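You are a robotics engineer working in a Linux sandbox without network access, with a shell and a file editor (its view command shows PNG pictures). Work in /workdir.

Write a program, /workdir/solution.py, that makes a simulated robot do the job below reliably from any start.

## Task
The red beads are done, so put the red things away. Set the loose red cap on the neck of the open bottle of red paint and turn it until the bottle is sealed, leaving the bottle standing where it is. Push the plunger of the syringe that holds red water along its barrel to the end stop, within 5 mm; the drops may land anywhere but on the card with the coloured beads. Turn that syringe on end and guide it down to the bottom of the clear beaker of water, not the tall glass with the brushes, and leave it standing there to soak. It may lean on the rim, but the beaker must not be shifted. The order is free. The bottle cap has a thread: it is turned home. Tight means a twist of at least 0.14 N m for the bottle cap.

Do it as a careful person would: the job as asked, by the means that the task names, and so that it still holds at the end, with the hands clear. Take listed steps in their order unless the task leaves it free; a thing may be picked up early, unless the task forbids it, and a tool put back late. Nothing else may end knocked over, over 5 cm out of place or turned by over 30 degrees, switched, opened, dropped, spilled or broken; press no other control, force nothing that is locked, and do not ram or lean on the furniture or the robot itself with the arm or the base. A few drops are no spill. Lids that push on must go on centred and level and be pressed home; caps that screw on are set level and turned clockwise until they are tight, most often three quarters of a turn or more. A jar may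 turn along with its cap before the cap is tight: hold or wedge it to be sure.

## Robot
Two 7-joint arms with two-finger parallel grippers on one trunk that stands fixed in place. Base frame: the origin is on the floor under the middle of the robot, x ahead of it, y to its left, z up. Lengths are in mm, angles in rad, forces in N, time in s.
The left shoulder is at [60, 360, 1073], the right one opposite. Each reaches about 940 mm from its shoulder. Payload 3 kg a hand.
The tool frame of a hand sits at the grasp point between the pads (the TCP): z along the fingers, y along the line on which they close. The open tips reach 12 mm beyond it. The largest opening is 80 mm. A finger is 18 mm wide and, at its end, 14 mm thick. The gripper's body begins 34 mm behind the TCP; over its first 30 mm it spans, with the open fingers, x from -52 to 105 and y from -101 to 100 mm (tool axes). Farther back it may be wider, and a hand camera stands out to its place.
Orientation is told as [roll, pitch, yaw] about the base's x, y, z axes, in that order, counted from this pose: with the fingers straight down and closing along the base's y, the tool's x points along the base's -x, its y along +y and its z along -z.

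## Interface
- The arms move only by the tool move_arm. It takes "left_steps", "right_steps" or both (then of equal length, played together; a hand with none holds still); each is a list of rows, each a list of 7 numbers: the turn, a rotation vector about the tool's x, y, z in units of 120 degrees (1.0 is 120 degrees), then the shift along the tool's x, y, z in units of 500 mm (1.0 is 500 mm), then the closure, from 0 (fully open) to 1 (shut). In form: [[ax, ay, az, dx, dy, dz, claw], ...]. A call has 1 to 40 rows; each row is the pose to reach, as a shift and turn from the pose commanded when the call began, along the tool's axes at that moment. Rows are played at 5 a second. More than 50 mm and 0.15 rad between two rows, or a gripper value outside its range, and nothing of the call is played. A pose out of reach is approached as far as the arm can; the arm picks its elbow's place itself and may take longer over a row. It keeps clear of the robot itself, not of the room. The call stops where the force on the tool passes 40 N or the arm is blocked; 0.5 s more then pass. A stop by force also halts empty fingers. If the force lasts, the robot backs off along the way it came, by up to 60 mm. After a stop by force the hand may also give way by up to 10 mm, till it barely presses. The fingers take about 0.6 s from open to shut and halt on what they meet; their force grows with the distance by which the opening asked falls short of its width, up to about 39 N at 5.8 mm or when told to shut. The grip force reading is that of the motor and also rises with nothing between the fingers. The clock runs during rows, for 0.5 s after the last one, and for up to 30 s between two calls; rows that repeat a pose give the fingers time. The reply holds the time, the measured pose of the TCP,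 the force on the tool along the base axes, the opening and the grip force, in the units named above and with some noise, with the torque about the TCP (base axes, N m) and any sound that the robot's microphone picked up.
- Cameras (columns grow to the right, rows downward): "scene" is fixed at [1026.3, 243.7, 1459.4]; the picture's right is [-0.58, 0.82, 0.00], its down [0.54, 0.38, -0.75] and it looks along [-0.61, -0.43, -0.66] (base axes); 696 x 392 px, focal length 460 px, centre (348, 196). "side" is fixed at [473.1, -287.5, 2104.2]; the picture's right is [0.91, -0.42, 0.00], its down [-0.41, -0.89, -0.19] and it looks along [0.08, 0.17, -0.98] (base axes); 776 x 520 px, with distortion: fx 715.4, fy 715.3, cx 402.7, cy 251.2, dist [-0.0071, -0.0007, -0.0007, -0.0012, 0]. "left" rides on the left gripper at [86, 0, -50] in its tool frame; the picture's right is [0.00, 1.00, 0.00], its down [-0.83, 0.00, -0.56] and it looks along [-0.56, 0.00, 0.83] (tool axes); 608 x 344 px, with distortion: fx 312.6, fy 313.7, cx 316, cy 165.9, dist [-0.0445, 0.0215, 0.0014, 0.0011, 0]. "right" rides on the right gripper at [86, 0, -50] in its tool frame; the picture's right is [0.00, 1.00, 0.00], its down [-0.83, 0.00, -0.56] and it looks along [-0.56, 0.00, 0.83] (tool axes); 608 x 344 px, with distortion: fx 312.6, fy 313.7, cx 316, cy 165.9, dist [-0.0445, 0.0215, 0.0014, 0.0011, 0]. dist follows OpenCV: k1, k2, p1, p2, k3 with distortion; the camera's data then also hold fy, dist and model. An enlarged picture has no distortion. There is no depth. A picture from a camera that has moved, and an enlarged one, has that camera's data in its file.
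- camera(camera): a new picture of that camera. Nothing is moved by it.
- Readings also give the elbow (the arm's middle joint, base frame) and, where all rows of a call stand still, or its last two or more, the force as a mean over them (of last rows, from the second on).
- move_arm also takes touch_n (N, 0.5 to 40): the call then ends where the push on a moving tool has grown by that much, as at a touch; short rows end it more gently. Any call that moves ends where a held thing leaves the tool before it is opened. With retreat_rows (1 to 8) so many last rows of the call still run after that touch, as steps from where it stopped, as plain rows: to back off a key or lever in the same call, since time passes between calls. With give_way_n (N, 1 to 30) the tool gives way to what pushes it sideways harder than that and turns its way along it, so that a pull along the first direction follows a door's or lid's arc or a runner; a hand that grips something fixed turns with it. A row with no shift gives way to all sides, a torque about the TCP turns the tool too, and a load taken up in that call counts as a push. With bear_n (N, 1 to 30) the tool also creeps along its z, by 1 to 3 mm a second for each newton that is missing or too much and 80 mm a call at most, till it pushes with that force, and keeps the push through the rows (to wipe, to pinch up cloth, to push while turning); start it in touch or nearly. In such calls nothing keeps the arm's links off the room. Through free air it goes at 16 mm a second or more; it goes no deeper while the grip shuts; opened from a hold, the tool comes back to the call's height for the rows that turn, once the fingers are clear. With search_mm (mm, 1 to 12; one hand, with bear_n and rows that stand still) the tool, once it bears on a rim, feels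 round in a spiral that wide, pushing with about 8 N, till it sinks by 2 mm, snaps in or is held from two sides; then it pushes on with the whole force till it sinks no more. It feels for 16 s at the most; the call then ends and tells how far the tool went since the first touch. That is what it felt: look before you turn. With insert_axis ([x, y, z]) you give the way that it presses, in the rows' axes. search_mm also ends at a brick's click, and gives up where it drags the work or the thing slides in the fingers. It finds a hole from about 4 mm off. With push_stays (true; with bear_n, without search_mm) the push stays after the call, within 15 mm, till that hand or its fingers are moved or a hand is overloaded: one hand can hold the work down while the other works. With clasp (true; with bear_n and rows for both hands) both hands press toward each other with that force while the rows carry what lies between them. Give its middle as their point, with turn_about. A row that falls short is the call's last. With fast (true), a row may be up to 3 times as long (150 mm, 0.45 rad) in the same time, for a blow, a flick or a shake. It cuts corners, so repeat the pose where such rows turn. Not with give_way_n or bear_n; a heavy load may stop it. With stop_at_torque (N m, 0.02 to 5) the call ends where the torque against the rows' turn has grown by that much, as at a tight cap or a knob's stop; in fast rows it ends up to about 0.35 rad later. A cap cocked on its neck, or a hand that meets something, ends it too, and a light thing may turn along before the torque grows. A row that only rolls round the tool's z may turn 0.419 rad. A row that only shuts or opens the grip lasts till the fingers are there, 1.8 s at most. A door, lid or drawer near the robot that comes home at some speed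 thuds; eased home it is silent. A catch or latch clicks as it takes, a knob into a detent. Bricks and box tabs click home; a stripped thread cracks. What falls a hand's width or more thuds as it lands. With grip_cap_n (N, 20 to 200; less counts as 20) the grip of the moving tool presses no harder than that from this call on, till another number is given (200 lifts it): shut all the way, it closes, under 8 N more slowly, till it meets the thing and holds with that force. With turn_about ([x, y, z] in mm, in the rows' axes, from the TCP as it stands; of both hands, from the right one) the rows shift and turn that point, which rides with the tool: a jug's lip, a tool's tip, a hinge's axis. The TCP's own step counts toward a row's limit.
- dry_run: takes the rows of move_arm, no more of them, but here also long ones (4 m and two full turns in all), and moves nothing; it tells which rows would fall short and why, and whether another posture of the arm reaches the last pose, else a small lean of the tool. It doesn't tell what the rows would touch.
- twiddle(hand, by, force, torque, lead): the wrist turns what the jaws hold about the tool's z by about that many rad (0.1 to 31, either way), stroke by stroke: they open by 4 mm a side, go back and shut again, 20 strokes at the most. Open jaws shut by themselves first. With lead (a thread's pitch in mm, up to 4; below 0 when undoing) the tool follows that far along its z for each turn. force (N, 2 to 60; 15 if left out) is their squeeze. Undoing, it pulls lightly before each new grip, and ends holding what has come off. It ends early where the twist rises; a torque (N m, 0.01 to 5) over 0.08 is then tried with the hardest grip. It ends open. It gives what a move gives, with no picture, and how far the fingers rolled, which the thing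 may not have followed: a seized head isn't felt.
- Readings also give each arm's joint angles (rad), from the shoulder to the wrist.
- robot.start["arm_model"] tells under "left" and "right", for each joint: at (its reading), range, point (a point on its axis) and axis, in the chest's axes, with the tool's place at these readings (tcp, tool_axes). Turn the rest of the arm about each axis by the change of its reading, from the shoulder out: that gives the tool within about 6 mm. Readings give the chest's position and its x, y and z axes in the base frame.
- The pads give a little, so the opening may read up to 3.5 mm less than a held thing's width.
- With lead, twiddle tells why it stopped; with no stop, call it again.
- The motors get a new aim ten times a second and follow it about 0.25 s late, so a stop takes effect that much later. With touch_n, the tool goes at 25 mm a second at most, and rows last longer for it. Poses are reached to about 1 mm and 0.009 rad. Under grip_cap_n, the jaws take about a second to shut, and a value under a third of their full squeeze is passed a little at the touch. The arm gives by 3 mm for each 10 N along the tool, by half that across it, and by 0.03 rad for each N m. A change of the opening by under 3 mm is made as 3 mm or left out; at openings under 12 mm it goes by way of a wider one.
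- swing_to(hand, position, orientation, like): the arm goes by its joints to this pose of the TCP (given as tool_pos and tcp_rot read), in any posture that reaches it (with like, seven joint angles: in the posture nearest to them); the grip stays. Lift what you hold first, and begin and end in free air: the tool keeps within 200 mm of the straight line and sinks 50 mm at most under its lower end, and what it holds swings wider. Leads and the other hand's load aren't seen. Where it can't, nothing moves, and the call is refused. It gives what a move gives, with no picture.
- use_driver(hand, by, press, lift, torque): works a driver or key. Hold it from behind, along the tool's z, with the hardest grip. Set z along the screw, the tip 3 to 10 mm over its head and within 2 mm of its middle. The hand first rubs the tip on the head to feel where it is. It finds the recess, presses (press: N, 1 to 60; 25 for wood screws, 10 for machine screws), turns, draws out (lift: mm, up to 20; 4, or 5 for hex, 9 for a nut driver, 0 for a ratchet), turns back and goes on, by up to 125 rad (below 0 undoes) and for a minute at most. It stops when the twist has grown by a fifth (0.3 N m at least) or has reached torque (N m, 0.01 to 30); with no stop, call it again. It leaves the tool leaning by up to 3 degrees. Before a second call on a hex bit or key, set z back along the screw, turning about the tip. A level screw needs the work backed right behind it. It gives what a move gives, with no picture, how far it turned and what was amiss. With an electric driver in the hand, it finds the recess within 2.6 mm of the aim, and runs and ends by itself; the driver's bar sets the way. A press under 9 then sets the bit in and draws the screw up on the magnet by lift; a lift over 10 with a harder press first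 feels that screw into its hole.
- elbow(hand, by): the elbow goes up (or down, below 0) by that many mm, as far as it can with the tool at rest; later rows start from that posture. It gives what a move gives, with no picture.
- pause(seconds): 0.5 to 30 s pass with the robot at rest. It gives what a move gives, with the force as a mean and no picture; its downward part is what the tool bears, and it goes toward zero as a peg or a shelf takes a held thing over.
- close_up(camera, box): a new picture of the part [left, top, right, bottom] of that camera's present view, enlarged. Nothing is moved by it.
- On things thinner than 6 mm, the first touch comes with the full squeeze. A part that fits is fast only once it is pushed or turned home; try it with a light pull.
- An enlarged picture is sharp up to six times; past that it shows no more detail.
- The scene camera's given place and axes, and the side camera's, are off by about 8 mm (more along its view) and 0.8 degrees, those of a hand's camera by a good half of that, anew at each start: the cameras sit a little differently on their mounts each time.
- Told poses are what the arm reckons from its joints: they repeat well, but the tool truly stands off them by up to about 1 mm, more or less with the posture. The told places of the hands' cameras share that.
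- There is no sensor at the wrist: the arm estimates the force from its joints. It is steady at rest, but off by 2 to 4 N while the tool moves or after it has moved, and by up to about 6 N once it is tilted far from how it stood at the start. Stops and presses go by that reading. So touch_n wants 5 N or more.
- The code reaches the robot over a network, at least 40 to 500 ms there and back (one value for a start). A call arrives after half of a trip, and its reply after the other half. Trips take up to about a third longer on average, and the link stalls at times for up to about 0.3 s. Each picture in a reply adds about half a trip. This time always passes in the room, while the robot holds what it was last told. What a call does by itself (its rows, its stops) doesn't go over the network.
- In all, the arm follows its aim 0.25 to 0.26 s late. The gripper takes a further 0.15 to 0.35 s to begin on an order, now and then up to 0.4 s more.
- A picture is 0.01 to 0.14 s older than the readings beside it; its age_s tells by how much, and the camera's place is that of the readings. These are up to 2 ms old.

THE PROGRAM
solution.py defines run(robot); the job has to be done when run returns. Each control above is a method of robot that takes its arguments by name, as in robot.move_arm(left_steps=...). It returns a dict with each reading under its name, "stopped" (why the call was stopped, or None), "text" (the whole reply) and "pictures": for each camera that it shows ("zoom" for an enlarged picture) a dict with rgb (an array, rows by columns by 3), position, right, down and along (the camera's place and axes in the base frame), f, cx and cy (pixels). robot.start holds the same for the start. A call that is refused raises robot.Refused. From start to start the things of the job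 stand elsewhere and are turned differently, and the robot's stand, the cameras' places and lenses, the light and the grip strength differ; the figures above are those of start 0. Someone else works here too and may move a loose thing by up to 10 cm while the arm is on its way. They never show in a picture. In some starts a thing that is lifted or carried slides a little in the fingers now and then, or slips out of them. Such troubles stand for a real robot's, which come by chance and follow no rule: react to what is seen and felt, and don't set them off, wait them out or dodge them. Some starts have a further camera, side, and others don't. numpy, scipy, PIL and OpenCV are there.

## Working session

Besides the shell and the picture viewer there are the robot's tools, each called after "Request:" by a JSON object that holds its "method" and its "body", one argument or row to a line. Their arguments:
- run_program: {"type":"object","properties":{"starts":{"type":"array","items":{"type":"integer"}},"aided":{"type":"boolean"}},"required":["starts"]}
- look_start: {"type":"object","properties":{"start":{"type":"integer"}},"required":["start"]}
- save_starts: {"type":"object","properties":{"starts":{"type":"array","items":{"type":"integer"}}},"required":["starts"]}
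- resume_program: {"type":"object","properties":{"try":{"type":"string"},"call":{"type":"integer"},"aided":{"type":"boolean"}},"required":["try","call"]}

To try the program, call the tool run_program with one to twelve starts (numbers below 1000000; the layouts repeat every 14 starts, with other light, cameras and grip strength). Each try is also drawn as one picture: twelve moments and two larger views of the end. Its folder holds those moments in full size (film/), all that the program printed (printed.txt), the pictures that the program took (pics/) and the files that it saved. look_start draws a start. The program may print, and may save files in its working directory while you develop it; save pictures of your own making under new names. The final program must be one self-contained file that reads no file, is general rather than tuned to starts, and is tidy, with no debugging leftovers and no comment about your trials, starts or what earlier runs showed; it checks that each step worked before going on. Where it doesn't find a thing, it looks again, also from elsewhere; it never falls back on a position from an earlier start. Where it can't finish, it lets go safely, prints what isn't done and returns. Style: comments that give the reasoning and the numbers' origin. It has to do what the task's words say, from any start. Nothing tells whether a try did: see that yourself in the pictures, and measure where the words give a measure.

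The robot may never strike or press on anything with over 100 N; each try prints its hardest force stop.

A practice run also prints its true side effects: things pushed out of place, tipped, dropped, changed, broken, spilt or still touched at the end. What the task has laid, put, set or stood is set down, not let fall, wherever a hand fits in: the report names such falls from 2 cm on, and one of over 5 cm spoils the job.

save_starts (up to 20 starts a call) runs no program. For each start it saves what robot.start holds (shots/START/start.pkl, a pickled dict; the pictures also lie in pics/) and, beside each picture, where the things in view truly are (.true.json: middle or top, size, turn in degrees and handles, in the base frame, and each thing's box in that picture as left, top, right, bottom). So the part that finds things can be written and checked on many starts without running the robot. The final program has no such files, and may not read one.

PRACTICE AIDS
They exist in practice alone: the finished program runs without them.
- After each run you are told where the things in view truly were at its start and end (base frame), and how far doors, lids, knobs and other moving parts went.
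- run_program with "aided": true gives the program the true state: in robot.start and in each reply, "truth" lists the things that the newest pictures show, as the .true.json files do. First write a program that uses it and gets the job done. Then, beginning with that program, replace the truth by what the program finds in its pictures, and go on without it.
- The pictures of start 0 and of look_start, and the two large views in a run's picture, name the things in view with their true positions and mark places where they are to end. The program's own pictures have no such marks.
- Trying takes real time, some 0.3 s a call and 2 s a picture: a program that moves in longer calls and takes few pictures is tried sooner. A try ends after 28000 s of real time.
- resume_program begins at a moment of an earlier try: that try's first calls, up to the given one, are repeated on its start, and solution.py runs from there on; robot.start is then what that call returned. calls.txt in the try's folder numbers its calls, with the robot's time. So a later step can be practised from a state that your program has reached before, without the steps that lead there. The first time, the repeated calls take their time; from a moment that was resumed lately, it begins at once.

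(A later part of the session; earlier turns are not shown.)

```bash
cd /workdir && sed -n 1,420p solution.py
```

```text
"""Put the red things away: cap the paint bottle, empty the syringe, stand it in the beaker.

Everything is found with the two hand cameras, which first calibrate themselves on the
texture of the table's felt. Each thing is looked at again just before it is touched,
and each step is checked by a picture, the grip width or the force before the next one.
Lengths are in mm, angles in rad, forces in N; places are in the robot's base frame.
"""
import math
from functools import cached_property, partial
from itertools import combinations, cycle, product
from typing import NamedTuple

import cv2
import numpy as np
from scipy.optimize import least_squares
from scipy.spatial.transform import Rotation

UP = np.array([0.0, 0.0, 1.0])
DOWN = np.diag([-1.0, 1.0, -1.0])       # the tool's axes at yaw 0, fingers straight down

# The hand as boxes in tool axes: body, the box on its back, camera, wrist.
HAND_BOXES = [[[-33, -102, -130], [33, 102, -34]], [[-53, -20, -130], [0, 20, -34]],
              [[0, -26, -110], [106, 26, -46]], [[-60, -60, -300], [60, 60, -100]]]
TIP = 12.0                              # the fingertips beyond the TCP

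# Sizes of the things, measured in calibrated pictures.
CAP_RADIUS, CAP_BORE, CAP_HEIGHT = 14.0, 12.0, 16.0
CAP_SINK, THREAD_PITCH = 9.5, 3.0       # how far the cap goes over the neck before it threads
BOTTLE_RADIUS, BOTTLE_HEIGHT = 21.0, 110.0
BEAKER_RADIUS, BEAKER_HEIGHT, BEAKER_FLOOR = 35.0, 95.0, 4.0
# Stations along the syringe, counted from the needle's tip, and its axis' height as it lies.
HUB, BARREL_FRONT, FLANGE, THUMB_REST = 32.5, 45.5, 111.0, 123.5
PLUNGER_TRAVEL = 53.0
AXIS_HEIGHT = 5.5

# The push with which the cap is turned. The felt holds the bottle with 6.3 mN m a newton,
# so it only begins to turn along at 0.2 N m, well above the 0.14 that count as tight;
# and the push stays under the robot's 40 N stop.
PRESS = 33


# ------------------------------------------------------------------ geometry and pictures

def vec(*numbers):
    return np.array(numbers, float)


def heading(angle):
    return vec(math.cos(angle), math.sin(angle), 0)


def compass(direction):
    return math.atan2(direction[1], direction[0])


def turn(rotation_vector):
    return Rotation.from_rotvec(rotation_vector).as_matrix()


def apart(a, b):
    """Distance of two places as seen from above."""
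    return math.hypot(a[0] - b[0], a[1] - b[1])


def arc(radius, z, half_angle, count, middle=0.0):
    a = middle + np.linspace(-half_angle, half_angle, count)
    return np.stack([radius * np.cos(a), radius * np.sin(a), np.full(count, z)], 1)


def level_grid(centre, half, step):
    """Level lattice of places round a centre; `half` is one half-width or (x, y)."""
    half_x, half_y = np.broadcast_to(half, 2)
    x, y = np.meshgrid(np.arange(-half_x, half_x + step / 2, step),
                       np.arange(-half_y, half_y + step / 2, step), indexing="ij")
    return centre + np.stack([x, y, np.zeros_like(x)], -1)


def sample(image, pixels):
    """Values of a float image at sub-pixel places (..., 2); NaN outside it."""
    flat = np.nan_to_num(pixels.reshape(-1, 2), nan=-9.0).astype(np.float32)
    rows = len(flat) // 1024 + 1            # cv2.remap takes no side over 32767
    values = cv2.remap(image, np.resize(flat, (rows, 1024, 2)), None, cv2.INTER_LINEAR,
                       borderValue=(np.nan,) * 4)
    return values.reshape(rows * 1024, -1)[:len(flat)].reshape(pixels.shape[:-1] + image.shape[2:])


def mean_seen(values, share=0.7):
    """Mean over the last axis; NaN where less than that share of it was in the picture."""
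    seen = np.isfinite(values)
    mean = np.where(seen, values, 0).sum(-1) / np.maximum(seen.sum(-1), 1)
    return np.where(seen.mean(-1) >= share, mean, np.nan)


def ramp(values, low, high):
    return np.clip((values - low) / (high - low), 0, 1)


def ranked(options, merit):
    """The options from the best down, without those whose merit is minus infinity."""
    merits = np.array([merit(option) for option in options])
    return [options[k] for k in np.argsort(-merits, kind="stable") if np.isfinite(merits[k])]


class View:
    """A hand camera's picture. `mount` corrects the told place: shift and turn, camera axes."""

    FINGER_LINE = 0.26      # the fingertips begin this far (tangent) below the optical axis

    def __init__(self, picture, mount):
        self.rgb = np.asarray(picture["rgb"], np.float32)
        self.lowest = self.FINGER_LINE
        self.focal = vec(picture["f"], picture.get("fy", picture["f"]))
        self.centre = vec(picture["cx"], picture["cy"])
        self.dist = np.asarray(picture.get("dist", np.zeros(5)), float)
        told = np.column_stack([picture["right"], picture["down"], picture["along"]])
        self.told = np.asarray(picture["position"], float), Rotation.from_matrix(told).as_matrix()
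        self.remount(mount)

    def remount(self, mount):
        self.position = self.told[0] + self.told[1] @ mount[:3]
        self.axes = self.told[1] @ turn(mount[3:])

    def whole(self):
        """The view with the fingers' part left in, for what is between them or right below."""
        self.lowest = math.inf
        return self

    def project(self, points):
        """Pixels of points; NaN where the fingers may hide them."""
        p = (points - self.position) @ self.axes
        depth = np.where(p[..., 2] > 1, p[..., 2], np.nan)
        x, y = p[..., 0] / depth, p[..., 1] / depth
        r2 = x * x + y * y
        # Far outside the picture the lens polynomial would fold back into it.
        r2 = np.where((r2 < 3) & (y < self.lowest), r2, np.nan)
        k1, k2, p1, p2, k3 = self.dist
        gain = 1 + r2 * (k1 + r2 * (k2 + r2 * k3))
        bent = np.stack([x * gain + 2 * p1 * x * y + p2 * (r2 + 2 * x * x),
                         y * gain + p1 * (r2 + 2 * y * y) + 2 * p2 * x * y], -1)
        return bent * self.focal + self.centre

    def at(self, image, points):
        return sample(image, self.project(points))

    def rays(self, pixels):
        """Directions of pixels in the camera's own axes."""
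        bent = ((np.asarray(pixels, float) - self.centre) / self.focal).reshape(-1, 1, 2)
        flat = cv2.undistortPoints(bent, np.eye(3), self.dist).reshape(-1, 2)
        return np.column_stack([flat, np.ones(len(flat))])

    def on_level(self, rays, z):
        d = rays @ self.axes.T
        return self.position + d * ((z - self.position[2]) / d[:, 2])[:, None]

    def around(self, places, pattern, axis=UP):
        """A round thing's pattern (towards the camera, sideways, along its axis) at each place."""
        side = np.cross(axis, self.position - places)
        side /= np.linalg.norm(side, axis=-1, keepdims=True) + 1e-9
        frame = np.stack([np.cross(side, axis), side, np.broadcast_to(axis, side.shape)], -2)
        return places[..., None, :] + pattern @ frame

    # Colours are taken as ratios, so that they hardly change with the light.
    @cached_property
    def red(self):
        """Red plastic 0.5 to 0.7; the felt under 0.3, its shadows up to 0.45."""
        return (self.rgb[..., 0] - self.rgb[..., 1:].max(-1)) / (self.rgb[..., 0] + 20)

    @cached_property
    def pink(self):
        """The felt about 0.13 in warm and in cold light; white things and the floor near 0."""
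        return self.rgb @ np.float32([1, -2, 1]) / (self.rgb @ np.float32([1, 2, 1]) + 40)

    @cached_property
    def blue(self):
        """The blue hub about 0.5; white in bluish light up to 0.3; the other hubs 0."""
        red, green, blue = np.moveaxis(self.rgb, -1, 0)
        return np.where(blue > green, blue - red, 0) / (blue + red + 70)

    @cached_property
    def light(self):
        return np.log(self.rgb.mean(-1) + 8)

    @cached_property
    def dark_line(self):
        """How much darker than both sides a thin line is, a pixel wider than the line."""
        depth = cv2.morphologyEx(self.light, cv2.MORPH_BLACKHAT, np.ones((9, 9), np.uint8))
        return cv2.GaussianBlur(cv2.dilate(depth, np.ones((2, 2), np.uint8)), (0, 0), 0.7)


# ------------------------------------------------------------------ finding the things

def cap_middle(axis):
    """Height of the middle of a cap that stands, or lies on its side."""
    return CAP_HEIGHT / 2 if axis[2] else CAP_RADIUS


def cap_outline(view, feet, axis, margin):
    """The redness along a cap's outline, grown by a margin: half of each end, and its sides."""
    radius, half = CAP_RADIUS + margin, CAP_HEIGHT / 2 + margin
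    middles = feet + cap_middle(axis) * UP
    facing = np.where((view.position - middles) @ axis > 0, 1, -1)[..., None] * axis
    pattern = np.vstack([arc(radius, half, 1.3, 7, math.pi), arc(radius, -half, 1.3, 7),
                         arc(radius, 0, math.pi / 2, 2)])
    return view.at(view.red, view.around(middles, pattern, facing))


def cap_score(view, feet, axis):
    """Red within the cap's outline and not beyond it."""
    inside, outside = (mean_seen(ramp(cap_outline(view, feet, axis, margin), 0.38, 0.55))
                       for margin in (-2.2, 3))
    return inside - outside


def cap_edge(view, feet, axis):
    return mean_seen(cap_outline(view, feet, axis, -0.5) - cap_outline(view, feet, axis, 0.5))


def best_lie(views, score, axes, *lattice):
    """The place on a lattice and the axis, of those given, with which a cap fits best."""
    fits = [(*best_place(views, partial(score, axis=axis), *lattice), axis) for axis in axes]
    foot, _, axis = max(fits, key=lambda fit: fit[1])
    return foot, axis


def find_cap(views, middle, half, top):
    """Foot and score of the best match to a cap whose top points that way (None: any way)."""
    axes = [top] if top is not None else [UP] + [heading(k * math.pi / 6) for k in range(6)]
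    foot, axis = best_lie(views, cap_score, axes, middle, half, 2.5)
    foot, score = best_place(views, partial(cap_score, axis=axis), foot, 3, 0.5)
    return best_place(views, partial(cap_edge, axis=axis), foot, 3, 0.15)[0], score


def behind_bottle(view, place, foot):
    sight = np.linspace(view.position, place, 100) - foot
    return any((np.hypot(sight[:, 0], sight[:, 1]) < BOTTLE_RADIUS) & (sight[:, 2] < BOTTLE_HEIGHT))


def cap_lie(views, near):
    """Foot of a fallen cap and the way that its closed top points, from views all round it."""
    axes = [UP] + [heading(angle) for angle in np.arange(0, math.pi, 0.06)]
    foot, axis = best_lie(views, cap_edge, axes, near, 9, 0.6)
    foot, _ = best_place(views, partial(cap_edge, axis=axis), foot, 1, 0.1)
    middle, votes = foot + cap_middle(axis) * UP, 0.0
    for view in views:
        # The closed top is evenly lit; the open end is a light rim round a darker inside.
        facing = (view.position - middle) @ axis / np.linalg.norm(view.position - middle)
        rings = (arc(radius, CAP_HEIGHT / 2, 3, 24) for radius in (12.7, 10))
        rim, inside = (view.at(view.light, view.around(middle, ring, np.sign(facing) * axis))
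                       for ring in rings)
        votes += np.nan_to_num(facing ** 3 * (0.25 - mean_seen(rim - inside)))
    return foot, axis * (1 if votes >= 0 else -1)


def cap_depth(view, pose):
    """How far beyond the TCP the rim of the held cap is; it may have slid in the fingers."""
    depths = np.arange(8, 28, 0.2)
    rims = pose.place + depths[:, None] * pose.axes[:, 2]
    inner, outer = (view.at(view.red, view.around(rims, arc(CAP_RADIUS + margin, -margin, 1, 15)))
                    for margin in (-0.5, 0.5))
    return depths[np.nan_to_num(mean_seen(inner - outer)).argmax()]


def seated_cap(view, foot):
    """Place of a cap on the bottle's neck, seen from just above; None if there is none.

    A level cap scores about 1, one that hangs askew on the rim 0.65 and more, and the red
    collar of the open bottle up to 0.5.
    """
    place, score = find_cap([view.whole()], foot + (BOTTLE_HEIGHT - CAP_SINK - 2) * UP, 8, UP)
    return place if score > 0.6 else None


def bottle_score(view, feet):
    """The red collar, and the white label (z 21 to 54) between its two red bands."""
    def red(radius, z, half_angle):
        return view.at(view.red, view.around(feet, arc(radius, z, half_angle, 7)))

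    collar = red(12.6, 94.5, 1.9)
    collar = collar - (red(8.5, 95.5, 1.9) + red(17, 94, 1.9)) / 2
    label = red(BOTTLE_RADIUS, 38, 0.8)
    cues = (collar, red(BOTTLE_RADIUS, 59, 0.8) - label, red(BOTTLE_RADIUS, 17, 0.8) - label)
    collar, upper, lower = (mean_seen(np.clip(cue / 0.3, -1, 1)) for cue in cues)
    return 0.45 * collar + 0.35 * upper + 0.2 * lower


def collar_edge(view, feet):
    """The near half of the collar's two edges; the far half is behind the neck."""
    def step(radius, z, half_angle):
        inner, outer = (view.at(view.red, view.around(feet, arc(radius + m, z, half_angle, 25)))
                        for m in (-0.5, 0.5))
        return mean_seen(np.clip(inner - outer, -0.2, 0.2))

    return step(14, 93.7, 1.7) - step(11, 95.7, 1.2)


def beaker_score(view, feet):
    """The beaker's rim, which shows as a thin dark ring; the rest of it is hardly seen."""
    def dark(radius):
        ring = arc(radius, BEAKER_HEIGHT, math.pi * 19 / 20, 20)
        return mean_seen(ramp(view.at(view.dark_line, feet[..., None, :] + ring), 0.1, 0.45))

    return dark(BEAKER_RADIUS) - dark(BEAKER_RADIUS - 7)


def best_place(views, score, centre, half, step):
    """The place on a level lattice that the views agree on best, and its score."""
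    grid = level_grid(centre, half, step).reshape(-1, 3)
    total, count = np.zeros(len(grid)), np.zeros(len(grid))
    for view in views:
        shown = np.flatnonzero(np.isfinite(view.at(view.red, grid + 30 * UP))
                               | np.isfinite(view.at(view.red, grid + 90 * UP)) | (step < 1))
        scores = score(view, grid[shown])
        total[shown] += np.nan_to_num(scores)
        count[shown] += np.isfinite(scores)
    # What few of many views show counts for a little less.
    mean = total / np.maximum(count + 1 - count / len(views), 1)
    return grid[mean.argmax()], mean.max()


def syringe_score(view, hubs, angles):
    """A blue hub with a pale, clear barrel behind it; `angles` point to the needle."""
    ahead = np.stack([np.cos(angles), np.sin(angles), np.zeros_like(angles)], -1)[..., None, :]

    def along(image, stations, aside=0.0):
        points = hubs[..., None, :] + (HUB - stations)[:, None] * ahead
        return view.at(image, points + aside * np.cross(UP, ahead))

    barrel = np.arange(BARREL_FRONT + 2, FLANGE, 4.0)
    felt = np.minimum(along(view.pink, barrel, -7.5), along(view.pink, barrel, 7.5))
    pale = sum(along(view.pink, barrel, aside) for aside in (-2.5, 0, 2.5)) / 3
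    hub = sum(along(view.blue, HUB + vec(-4, -2, 0, 2, 4), aside) for aside in (-1, 1)) / 2
    beyond = np.maximum(along(view.blue, HUB + vec(-9, -7, 7, 9)), 0.2)
    return (mean_seen(np.clip((felt - pale) / 0.06, -1, 1)).clip(0)
            * ((mean_seen(hub) - mean_seen(beyond)) / 0.16).clip(0)) ** 0.5


def blue_spots(view, z, least=0.3):
    """Where the rays through the picture's blue spots meet the level `z`."""
    _, _, stats, middles = cv2.connectedComponentsWithStats((view.blue > least).astype(np.uint8))
    spots = middles[1:][stats[1:, cv2.CC_STAT_AREA] >= 3]
    return view.on_level(view.rays(spots), z) if len(spots) else []


def hub_shift(view, hub, ahead, aside):
    """How far ahead of its due place the held syringe's hub is; None if it is not near."""
    shifts, length = np.arange(-20, 20, 0.25), 15.5
    line = hub + shifts[:, None, None] * ahead + np.arange(-3, 4)[:, None] * aside
    blue = np.nan_to_num(ramp(view.at(view.blue, line), 0.15, 0.35)).max(1) - 0.5
    fit = np.array([blue[np.abs(shifts - shift) < length / 2].sum() for shift in shifts])
    return shifts[fit.argmax()] if fit.max() > length else None


def find_syringe(views, table):
    """Hub, direction of the needle and score of the best match to the lying syringe.

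    The red water does not show through the printed barrel. Of the three syringes the one
    that holds it has a blue hub, so every blue spot is tried as that hub.
    """
    best = (None, None, 0.0)
    coarse_to_fine = ((0, 1, math.pi, 121), (3, 1, 0.06, 7), (1, 0.25, 0.03, 9))
    for view in views:
        for hub in blue_spots(view, table + AXIS_HEIGHT):
            angle = 0.0
            for half, step, swing, count in coarse_to_fine:
                hubs = level_grid(hub, half, step).reshape(-1, 1, 3)
                angles = angle + np.linspace(-swing, swing, count)[None]
                scores = np.nan_to_num(syringe_score(view, hubs, angles))
                i, j = np.unravel_index(scores.argmax(), scores.shape)
                hub, angle = hubs[i, 0], angles[0, j]
            if scores.max() > best[2]:
                best = (hub, heading(angle), scores.max())
    return best


def label_strip(view, foot):
    """The print on the bottle's label, unrolled by degrees of the base frame's compass."""
    angles = np.radians(np.arange(360))
    ring = BOTTLE_RADIUS * np.stack([np.cos(angles), np.sin(angles), 0 * angles], 1)
    strip = view.at(view.light, foot + ring + np.arange(24, 53.0)[:, None, None] * UP)
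    towards = (view.position - foot) * vec(1, 1, 0)
    facing = ring @ towards > BOTTLE_RADIUS * np.linalg.norm(towards) * math.cos(1.0)
    # Differences along the label keep the print and drop the shading.
    return np.where(facing, np.roll(strip, 2, 1) - np.roll(strip, -2, 1), np.nan)


def label_turn(before, after):
    """Clockwise turn of the bottle between two strips; None if they do not match."""
    degrees = np.arange(-4, 17)
    likeness = []
    for shift in degrees:
        moved = np.roll(before, -shift, 1)
        both = np.isfinite(moved + after)
        likeness.append(np.corrcoef(moved[both], after[both])[0, 1] if both.sum() > 300 else 0)
    return math.radians(degrees[np.argmax(likeness)]) if max(likeness) > 0.4 else None


def bare_felt(views, grid):
    """Which places of a lattice on the table most views show as bare felt."""
    votes = []
    for view in views:
        pink, red = view.at(view.pink, grid), view.at(view.red, grid)
        felt = (pink > 0.55 * np.nanpercentile(pink, 60)) & (red < 0.45)
        votes.append(np.where(np.isfinite(pink), felt, np.nan))
    return mean_seen(np.stack(votes, -1), 0.01) > 0.6


# ------------------------------------------------------------------ calibration

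def felt_matches(views, table, reach):
    """Rays of the same felt patches in pairs of views, sought `reach` lattice steps around."""
    half, step = 18, 1.5        # patches of 55 mm at about the pictures' own resolution
    middle = np.mean([view.position for view in views], 0)
    grid = level_grid(vec(middle[0] + 170, middle[1], table), (250, 300), step)
    maps = []
    for view in views:
        light = view.at(view.light, grid)
        shown = np.isfinite(light)
        light = np.where(shown, light, np.nanmean(light))
        grain = cv2.GaussianBlur(light, (0, 0), 0.8) - cv2.GaussianBlur(light, (0, 0), 4)
        # Clipped, so that the edges of things above the felt do not outweigh its grain.
```

```bash
cd /workdir && sed -n 420,900p solution.py
```

```text
        # Clipped, so that the edges of things above the felt do not outweigh its grain.
        maps.append((np.clip(grain, -0.05, 0.05), shown))
    matches, wide = [], half + reach
    for (a, (grain_a, shown_a)), (b, (grain_b, shown_b)) in combinations(zip(views, maps), 2):
        pairs = []
        for i, j in product(*(range(wide, size - wide, 24) for size in grid.shape[:2])):
            patch = np.s_[i - half:i + half + 1, j - half:j + half + 1]
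            if not (shown_a[patch].all() and shown_b[patch].all()):
                continue
            fit = cv2.matchTemplate(grain_b[i - wide:i + wide + 1, j - wide:j + wide + 1],
                                    grain_a[patch], cv2.TM_CCOEFF_NORMED)
            u, v = np.unravel_index(fit.argmax(), fit.shape)
            if fit[u, v] > 0.55 and 0 < min(u, v) and max(u, v) < 2 * reach:
                low, high = fit[[u - 1, u], [v, v - 1]], fit[[u + 1, u], [v, v + 1]]
                shift = vec(u, v) - reach + (low - high) / (2 * (low + high - 2 * fit[u, v]))
                pairs.append((grid[i, j], grid[i, j] + step * vec(*shift, 0)))
        if pairs:
            in_a, in_b = np.swapaxes(pairs, 0, 1)
            matches.append((a, a.rays(a.project(in_a)), b, b.rays(b.project(in_b))))
    return matches


def calibrate(views, table):
    """Mount error of a hand's camera and the table's height; None if the views disagree.

    The told mount is off by up to a centimetre. With the right one, the felt looks the
    same from all poses of the hand, to about 0.2 mm.
    """
    def gaps(unknown):
        for view in views:
            view.remount(unknown[:6])
        level = unknown[6]
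        on_felt = [(a.on_level(rays_a, level) - b.on_level(rays_b, level))[:, :2].ravel()
                   for a, rays_a, b, rays_b in matches]
        return np.concatenate(on_felt + [unknown[:3] / 5, unknown[3:6] / 0.01])    # stated errors

    unknown = vec(0, 0, 0, 0, 0, 0, table)
    for reach in (26, 4):
        matches = felt_matches(views, unknown[6], reach)
        if sum(len(match[1]) for match in matches) < 60:
            return None
        for scatter in (3, 0.4):
            unknown = least_squares(gaps, unknown, loss="cauchy", f_scale=scatter,
                                    x_scale=[1, 1, 1, 0.003, 0.003, 0.003, 1]).x
        spread = np.median(np.abs(gaps(unknown)))
    return (unknown[:6], unknown[6]) if spread < 0.8 else None


# ------------------------------------------------------------------ the hands

class Trouble(Exception):
    """A step did not work; the text tells what was seen or felt."""


class Lost(Trouble):
    """A thing is nowhere to be seen."""


class Blocked(Trouble):
    """The robot stopped a move by itself."""


class Pose(NamedTuple):
    """The TCP's place; the hand points down, turned by `yaw`, then tipped by `tilt`."""
    place: np.ndarray
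    yaw: float
    tilt: np.ndarray = np.zeros(3)

    @property
    def axes(self):
        return turn(self.tilt) @ turn(self.yaw * UP) @ DOWN

    def shifted(self, by):
        return self._replace(place=self.place + by)

    def towards(self, goal, share):
        return Pose(*(a + (b - a) * share for a, b in zip(self, goal)))

    def at_height(self, z):
        return self._replace(place=vec(*self.place[:2], z))


class Hand:
    """One arm with its gripper and camera."""

    EMPTY = 4       # shut jaws that read less hold nothing: the thinnest grip, the barrel, reads 9

    def __init__(self, robot, side):
        self.robot, self.side = robot, side
        self.sign = 1 if side == "left" else -1
        self.shoulder = vec(60, 360 * self.sign, 1073)      # from the robot's description
        # How far the hand can yaw from the arm's bearing: the last joint's range, less 0.15.
        self.swings = sorted((-3.5 * self.sign, 1.93 * self.sign))
        self.mount = np.zeros(6)
        self.claw = 0.0
        self.holds = None       # "cap", "syringe" or, of the syringe, "flange"
        self.dropped = None
        self.partner = self
        self.read(robot.start, 0.0)

    def read(self, reply, near_yaw):
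        """Take over a reply's readings. The yaw is counted on through whole turns."""
        axes = Rotation.from_euler("xyz", reply[self.side + "_tcp_rot"]).as_matrix() @ DOWN
        tilt = Rotation.align_vectors([axes[:, 2]], [-UP])[0].as_rotvec()
        level = turn(-tilt) @ axes @ DOWN
        yaw = near_yaw + math.remainder(math.atan2(level[1, 0], level[0, 0]) - near_yaw, math.tau)
        self.pose = Pose(vec(*reply[self.side + "_tool_pos"]), yaw, tilt)
        self.force = vec(*reply[self.side + "_force"])
        self.width = reply[self.side + "_grip_width"]

    def bearing(self, place):
        return math.atan2(place[1] - self.shoulder[1], place[0] - self.shoulder[0])

    def yaws(self, place):
        return [self.bearing(place) + swing for swing in self.swings]

    def wrist_yaw(self, place, direction):
        """The yaw within the wrist's range which faces a direction; None if there is none."""
        low, high = self.yaws(place)
        yaw = low + (direction - low) % math.tau
        return yaw if yaw <= high else None

    def spare_reach(self, pose):
        """By the arm's model the wrist is 207 behind and 88 beside the TCP and reaches 719."""
        along = pose.axes[:, 2]
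        out = pose.place - 207 * along - self.shoulder
        aside = out - (out @ along) * along
        return 719 - np.linalg.norm(out - 88 * aside / np.linalg.norm(aside))

    def within_reach(self, pose):
        """A waypoint, drawn in towards the shoulder if the arm would be at full stretch."""
        while self.spare_reach(pose) < 4:
            pose = pose.shifted(-2 * heading(self.bearing(pose.place)))
        return pose

    def send(self, control, poses, **options):
        """Send poses as rows. They count from the measured pose, so a load on the tool is kept."""
        start, rows = self.pose, []
        for pose in poses:
            swing = Rotation.from_matrix(start.axes.T @ pose.axes).as_rotvec()
            shift = start.axes.T @ (pose.place - start.place)
            rows.append([*map(float, swing / (math.tau / 3)), *map(float, shift / 500), self.claw])
        try:
            return control(**{self.side + "_steps": rows}, **options)
        except self.robot.Refused as refusal:
            raise Trouble(f"a move of the {self.side} hand was refused ({refusal})") from None

    def may_lean(self, pose):
        """Whether the joints let the hand turn while level, lean, and come down to a pose."""
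        if not pose.tilt.any():
            return True
        high = pose.shifted(180 * UP)
        level = self.within_reach(Pose(high.place, high.yaw))
        stops = (self.pose, level, high, pose)
        # In short rows, since the arm's posture at the end depends on the way there.
        way = [a.towards(b, k / 13) for a, b in zip(stops, stops[1:]) for k in range(1, 14)]
        return "every row is in reach" in self.send(self.robot.dry_run, way)["text"]

    def play(self, poses, **options):
        """Move through poses; True if a touch that was asked for ended the move."""
        reply = self.send(self.robot.move_arm, poses, **options)
        self.partner.read(reply, self.partner.pose.yaw)
        self.read(reply, (self.pose.yaw + poses[-1].yaw) / 2)
        for hand in (self, self.partner):
            if hand.holds and hand.width < self.EMPTY:
                hand.dropped, hand.holds = hand.holds, None
                raise Trouble(f"the {hand.side} hand lost its grip on the {hand.dropped}")
        asked = "touch_n" in options and "as was asked" in reply["text"]
        if reply["stopped"] and not asked:
            raise Blocked(reply["stopped"])
        return bool(reply["stopped"])

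    def go(self, goal, step=45, **options):
        """Move in a straight line, in rows under the robot's limits of 50 mm and 0.15 rad."""
        start = self.pose
        swing = abs(goal.yaw - start.yaw) + np.linalg.norm(goal.tilt - start.tilt)
        count = math.ceil(max(np.linalg.norm(goal.place - start.place) / step, swing / 0.14, 1))
        poses = [start.towards(goal, k / count) for k in range(1, count + 1)]
        # A row's turn counts from the call's start and has to stay under half a turn.
        leg = 20 if swing > 2.8 else 40
        return any(self.play(poses[k:k + leg], **options) for k in range(0, count, leg))

    def descend(self, goal):
        """Across first, then straight down."""
        self.go(goal.at_height(self.pose.place[2]))
        self.go(goal, step=30)

    def settle(self, goal, within=0.6):
        """Go to a pose and take out the millimetre by which a longer move misses it."""
        self.go(goal, step=25)
        for _ in range(4):
            if np.linalg.norm(self.pose.place - goal.place) < within:
                break
            # Only half the way: the joints' play makes a whole correction overshoot.
            self.go(self.pose.towards(goal, 0.5))
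        miss = np.linalg.norm(self.pose.place - goal.place)
        if miss > 2.5 or abs(self.pose.yaw - goal.yaw) > 0.1:
            raise Trouble(f"the {self.side} arm does not reach {goal.place.round()}")

    def touch(self, way, newtons=5):
        """Move slowly along `way`; True if the tool met something. Under 5 N is friction."""
        return self.go(self.pose.shifted(way), step=2, touch_n=newtons)

    def open(self, width):
        self.holds, self.claw = None, 1 - width / 80
        self.play([self.pose])

    def shut(self):
        self.claw = 1.0
        self.play([self.pose])

    def grasp(self, name, width=None):
        """Shut the jaws on a thing, and check its width if it has to be held in one way."""
        self.shut()
        if self.width < self.EMPTY or (width and abs(self.width - width) > 2.2):
            found = self.width
            self.open(min(found + 15, 80))
            raise Trouble(f"the {self.side} hand closed to {found:.1f} mm, not on the {name}")
        self.holds = name

    def look(self):
        return View(self.robot.camera(camera=self.side)["pictures"][self.side], self.mount)


def leaning(place, yaw, lean):
    """A pose tipped about the closing line; with `lean` above 0 the camera's side goes down."""
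    return Pose(place, yaw, -lean * heading(yaw + math.pi / 2))


def tips_below(lean):
    """Height of the TCP over a table that the fingertips, 18 mm wide, just press on."""
    return TIP * math.cos(lean) + 9 * abs(math.sin(lean)) + 1


def hand_clearance(pose, opening, columns):
    """Least distance of the hand from upright columns (foot, radius, height)."""
    fingers = [[-10, -opening / 2 - 22, -34], [10, opening / 2 + 22, TIP]]
    boxes = np.array(HAND_BOXES + [fingers], float)
    least = math.inf
    for foot, radius, height in columns:
        shell = np.vstack([arc(radius, z, math.pi, 37) for z in np.linspace(0, height, 12)])
        points = ((foot + shell - pose.place) @ pose.axes)[:, None]
        outside = np.maximum(boxes[:, 0] - points, points - boxes[:, 1])
        distance = np.linalg.norm(outside.clip(0), axis=-1) + outside.max(-1).clip(max=0)
        least = min(least, distance.min())
    return least


# ------------------------------------------------------------------ the job

class Grip(NamedTuple):
    """A way to pick a thing off the table, told in the thing's own frame."""
    back: float         # how far behind the syringe's hub the fingers close
    yaw: float          # the hand's yaw against the thing's heading
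    lean: float         # the hand's lean as it picks the thing up
    release: float      # and as it puts it down; the difference tips the thing over
    fit: bool           # whether the thing can be worked with in this grip


class Job:
    """The steps of the job, and what is known of the table and the things on it."""

    # Where the things can be: what the arms reach of the table, and 10 cm more.
    AREA_MIDDLE, AREA_HALF = (700, 0), (270, 600)
    # Poses (x, y from the hand's lane, z, yaw, tilt) that cover this area. The turned and
    # the tilted ones let the calibration tell the mount's errors apart.
    SURVEY = ((480, 0, 1100, 0, 0), (620, -60, 1050, 1.1, 0), (620, 0, 1060, 0, 0),
              (620, 60, 1050, -1.1, 0), (650, 0, 1020, 0, 0.4))
    REACH = 795         # from the shoulder, for a hand that points down at the table
    SCORES = {"bottle": bottle_score, "beaker": beaker_score}
    # A full match scores 1; these lie between the things' own scores and the clutter's.
    LEAST_SCORE = {"cap": 0.6, "bottle": 0.72, "beaker": 0.66, "syringe": 0.6}
    # What the hand must keep clear of: the bottle with its cap, the beaker with its spout.
    COLUMNS = {"bottle": (BOTTLE_RADIUS, BOTTLE_HEIGHT + 7),
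               "beaker": (BEAKER_RADIUS + 4, BEAKER_HEIGHT)}
    # The jaws' opening for a thing, and the width that they read on it (the pads give a little).
    JAWS = {"cap": (46, 26.7), "syringe": (36, 9.1), "flange": (32, 11.8)}
    # Heights of the TCP: the held cap, whose rim is 16 mm beyond it, 18 mm above the neck;
    # and the same cap seated on the neck.
    OVER_NECK, SEATED = BOTTLE_HEIGHT + 16 + 18, BOTTLE_HEIGHT + 16 - CAP_SINK
    HANDLE = (FLANGE + THUMB_REST) / 2      # the station where the syringe is held on end

    def __init__(self, robot):
        self.hands = [Hand(robot, side) for side in ("left", "right")]
        self.hands[0].partner, self.hands[1].partner = self.hands[::-1]
        self.table = 760.0      # an ordinary table; a first guess that need only be right to 3 cm
        self.survey_shifts = cycle((0, -50, 30))
        self.overview = []
        self.places = {}        # the foot of each thing; of the syringe, the place under its hub
        self.points = {"cap": UP}   # the way that the cap's top and the needle point; None: unknown
        self.grip = None
        self.threaded = None    # the cap's turn on the thread, once it sits on the neck
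        self.undone = {"bottle": "the bottle is not sealed",
                       "plunger": "the plunger is not at its stop",
                       "beaker": "the syringe does not stand in the beaker"}

    # ---- moving about

    def travel(self, hand, goal):
        """Go up, across with 25 mm to spare over the bottle, and down to the goal."""
        hanging = THUMB_REST if hand.holds == "flange" else 25
        height = self.table + BOTTLE_HEIGHT + 25 + hanging
        if hand.pose.place[2] < height - 5:
            hand.go(hand.within_reach(hand.pose.at_height(height)), step=35)
        hand.go(hand.within_reach(goal.at_height(max(height, goal.place[2]))))
        if goal.place[2] < height:
            hand.go(goal, step=35)

    def park(self, hand):
        """Take a hand high up on its own side, out of the other one's way."""
        parked = Pose(vec(450, 420 * hand.sign, 1130), 0.0)
        if np.linalg.norm(hand.pose.place - parked.place) > 15:
            self.travel(hand, parked)

    def foot(self, name):
        return vec(*self.places[name], self.table)

    def middle(self, name):
        return self.foot(name) - 45 * self.points[name] if name == "syringe" else self.foot(name)

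    def columns(self):
        return [(self.foot(name), *size) for name, size in self.COLUMNS.items()
                if name in self.places]

    def distance(self, hand, name):
        return apart(hand.shoulder, self.middle(name))

    def set_table(self, z, hands):
        """Take `z` as the table's height.

        Seen from above, an error of that height is the same as one of the camera's place
        along the tool (told here in camera axes), so the mounts go with it.
        """
        for hand in hands:
            hand.mount = hand.mount + (self.table - z) * vec(0, -0.56, 0.83, 0, 0, 0)
        self.table = z

    # ---- looking

    def survey(self):
        """Look the whole table over with both hands; the first time, calibrate as well."""
        shift, overview = next(self.survey_shifts), []
        for hand in self.hands:
            self.park(hand)
        for hand in self.hands:
            views = []
            for x, y, z, yaw, tilt in self.SURVEY:
                place = vec(x + shift, y + 240 * hand.sign, z)
                self.travel(hand, Pose(place, yaw, vec(0, tilt, 0)))
                views.append(hand.look())
            self.park(hand)
            overview += views
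            if not self.overview:
                result = calibrate(views, self.table)
                if result is None:
                    raise Trouble(f"the {hand.side} camera's views of the felt do not agree")
                hand.mount, level = result
                self.set_table(level, self.hands[:self.hands.index(hand)])
        self.overview = overview
        # Many views together make a weaker match trustworthy, and a close look follows anyway.
        self.note(overview, self.LEAST_SCORE, 0.38)

    def require(self, *names):
        """Survey the table, from other places each time, till these things have been seen."""
        for _ in range(3):
            if not all(name in self.places for name in names):
                self.survey()
        for name in names:
            if name not in self.places:
                raise Lost(f"the {name} is not to be seen")

    def note(self, views, names, least=None):
        """Bring the places of those things up to date that the views show; tell which."""
        seen, area = [], (vec(*self.AREA_MIDDLE, self.table), self.AREA_HALF)
        for name in sorted(names):
            if name == "syringe":
                place, needle, score = find_syringe(views, self.table)
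            elif name == "cap":
                place, score = find_cap(views, *area, self.points["cap"])
                # The paint is as red as the cap.
                if "bottle" in self.places and all(
                        behind_bottle(view, place, self.foot("bottle")) for view in views):
                    continue
            else:
                place, _ = best_place(views, self.SCORES[name], *area, 2.5)
                place, score = best_place(views, self.SCORES[name], place, 3, 0.5)
            if score >= (least or self.LEAST_SCORE[name]):
                seen.append(name)
                self.places[name] = place[:2]
                if name == "syringe":
                    self.points[name] = needle
        return seen

    def find(self, hand, name):
        """See a thing, and what stands round it, from high up; from other sides if need be."""
        self.park(hand.partner)
        for again in range(3):
            if again:
                self.survey()
            for swing in (0, 0.9, -0.9):
                yaw = hand.bearing(self.middle(name)) + swing
                # From there the picture takes in more than the 10 cm that a thing may be moved.
                self.travel(hand, Pose(self.middle(name) - 80 * heading(yaw) + 270 * UP, yaw))
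                if name in self.note([hand.look()], {name, *self.COLUMNS}):
                    return
        raise Lost(f"the {name} is not to be seen")

    def hover(self, hand, name, pose_over):
        """Get to `pose_over(foot)` of the bottle or the beaker, even if it is moved; the view."""
        for _ in range(4):
            above = pose_over(self.foot(name))
            if apart(hand.pose.place, above.place) < 20:
                hand.go(above)
            else:
                self.travel(hand, above)
            view = hand.look()
            if not self.note([view], [name], 0.6):
                self.find(hand, name)
            elif apart(pose_over(self.foot(name)).place, hand.pose.place) < 8:
                return view
        raise Trouble(f"the {hand.side} hand did not get above the {name}")

    def inspect_cap(self, hand):
        """Look at a fallen cap from four sides to learn how it lies."""
        foot, views = self.foot("cap"), []
        for swing in (-1.2, -0.4, 0.4, 1.2):
            self.travel(hand, Pose(foot + 160 * UP, hand.bearing(foot) + swing))
            views.append(hand.look())
        foot, self.points["cap"] = cap_lie(views, foot)
        self.places["cap"] = foot[:2]

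    def free_spot(self, near, hands, without):
        """A place on bare felt, away from the other things and easy to reach."""
        step = 4
        grid = level_grid(vec(*self.AREA_MIDDLE, self.table), self.AREA_HALF, step)
        felt = bare_felt(self.overview, grid).astype(np.uint8)
        room = step * cv2.distanceTransform(felt, cv2.DIST_L2, 5)

        def away(place):
            return np.linalg.norm((grid - place)[..., :2], axis=-1)

        # The tall things count as wider, since the hand's body has to stay clear of them too.
        for name, size in (("cap", 20), ("syringe", 80), ("bottle", 85), ("beaker", 100)):
            if name != without and name in self.places:
                room = np.minimum(room, away(self.middle(name)) - size)
        # Room for half a drawn syringe is enough; then the nearer the better, but well in reach.
        merit = np.minimum(room, 95) - 0.08 * away(near)
        for hand in hands:
            merit -= 3 * (away(hand.shoulder) - (self.REACH - 55)).clip(0)
        return grid[np.unravel_index(merit.argmax(), merit.shape)]

    # ---- picking up and putting down

    def grip_pose(self, hand, name, grip):
        """The hand's pose for a grip; None where the wrist cannot turn that way."""
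        points = self.points[name]
        height = cap_middle(points) if name == "cap" else AXIS_HEIGHT
        aim = self.foot(name) - grip.back * points + height * UP
        yaw = hand.wrist_yaw(aim, compass(points) + grip.yaw)
        if yaw is None:
            return None
        pose = leaning(aim, yaw, grip.lean)
        # The thing lies 8 mm beyond the TCP, or as much more as keeps the tips off the table.
        depth = max(8, (tips_below(grip.lean) + 0.6 - height) / math.cos(grip.lean))
        return pose.shifted(-depth * pose.axes[:, 2])

    def room_for(self, hand, name, pose):
        """The hand's clearance in a pose, with the jaws open for that thing."""
        if pose is None or hand.spare_reach(pose) < 0:
            return -math.inf
        return hand_clearance(pose, self.JAWS[name][0], self.columns())

    def room_to_turn(self, station, angle):
        """Whether the syringe, turned about a station, is clear of the bottle and the beaker."""
        needle, behind = self.points["syringe"], np.linspace(0, THUMB_REST + PLUNGER_TRAVEL, 20)
        line = (self.foot("syringe") + (HUB - station) * needle
                + (station - behind)[:, None] * heading(compass(needle) + angle))
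        return all(np.linalg.norm(line - foot, axis=1).min() > radius + 8
                   for foot, radius, _ in self.columns())

    def grips(self, name):
```

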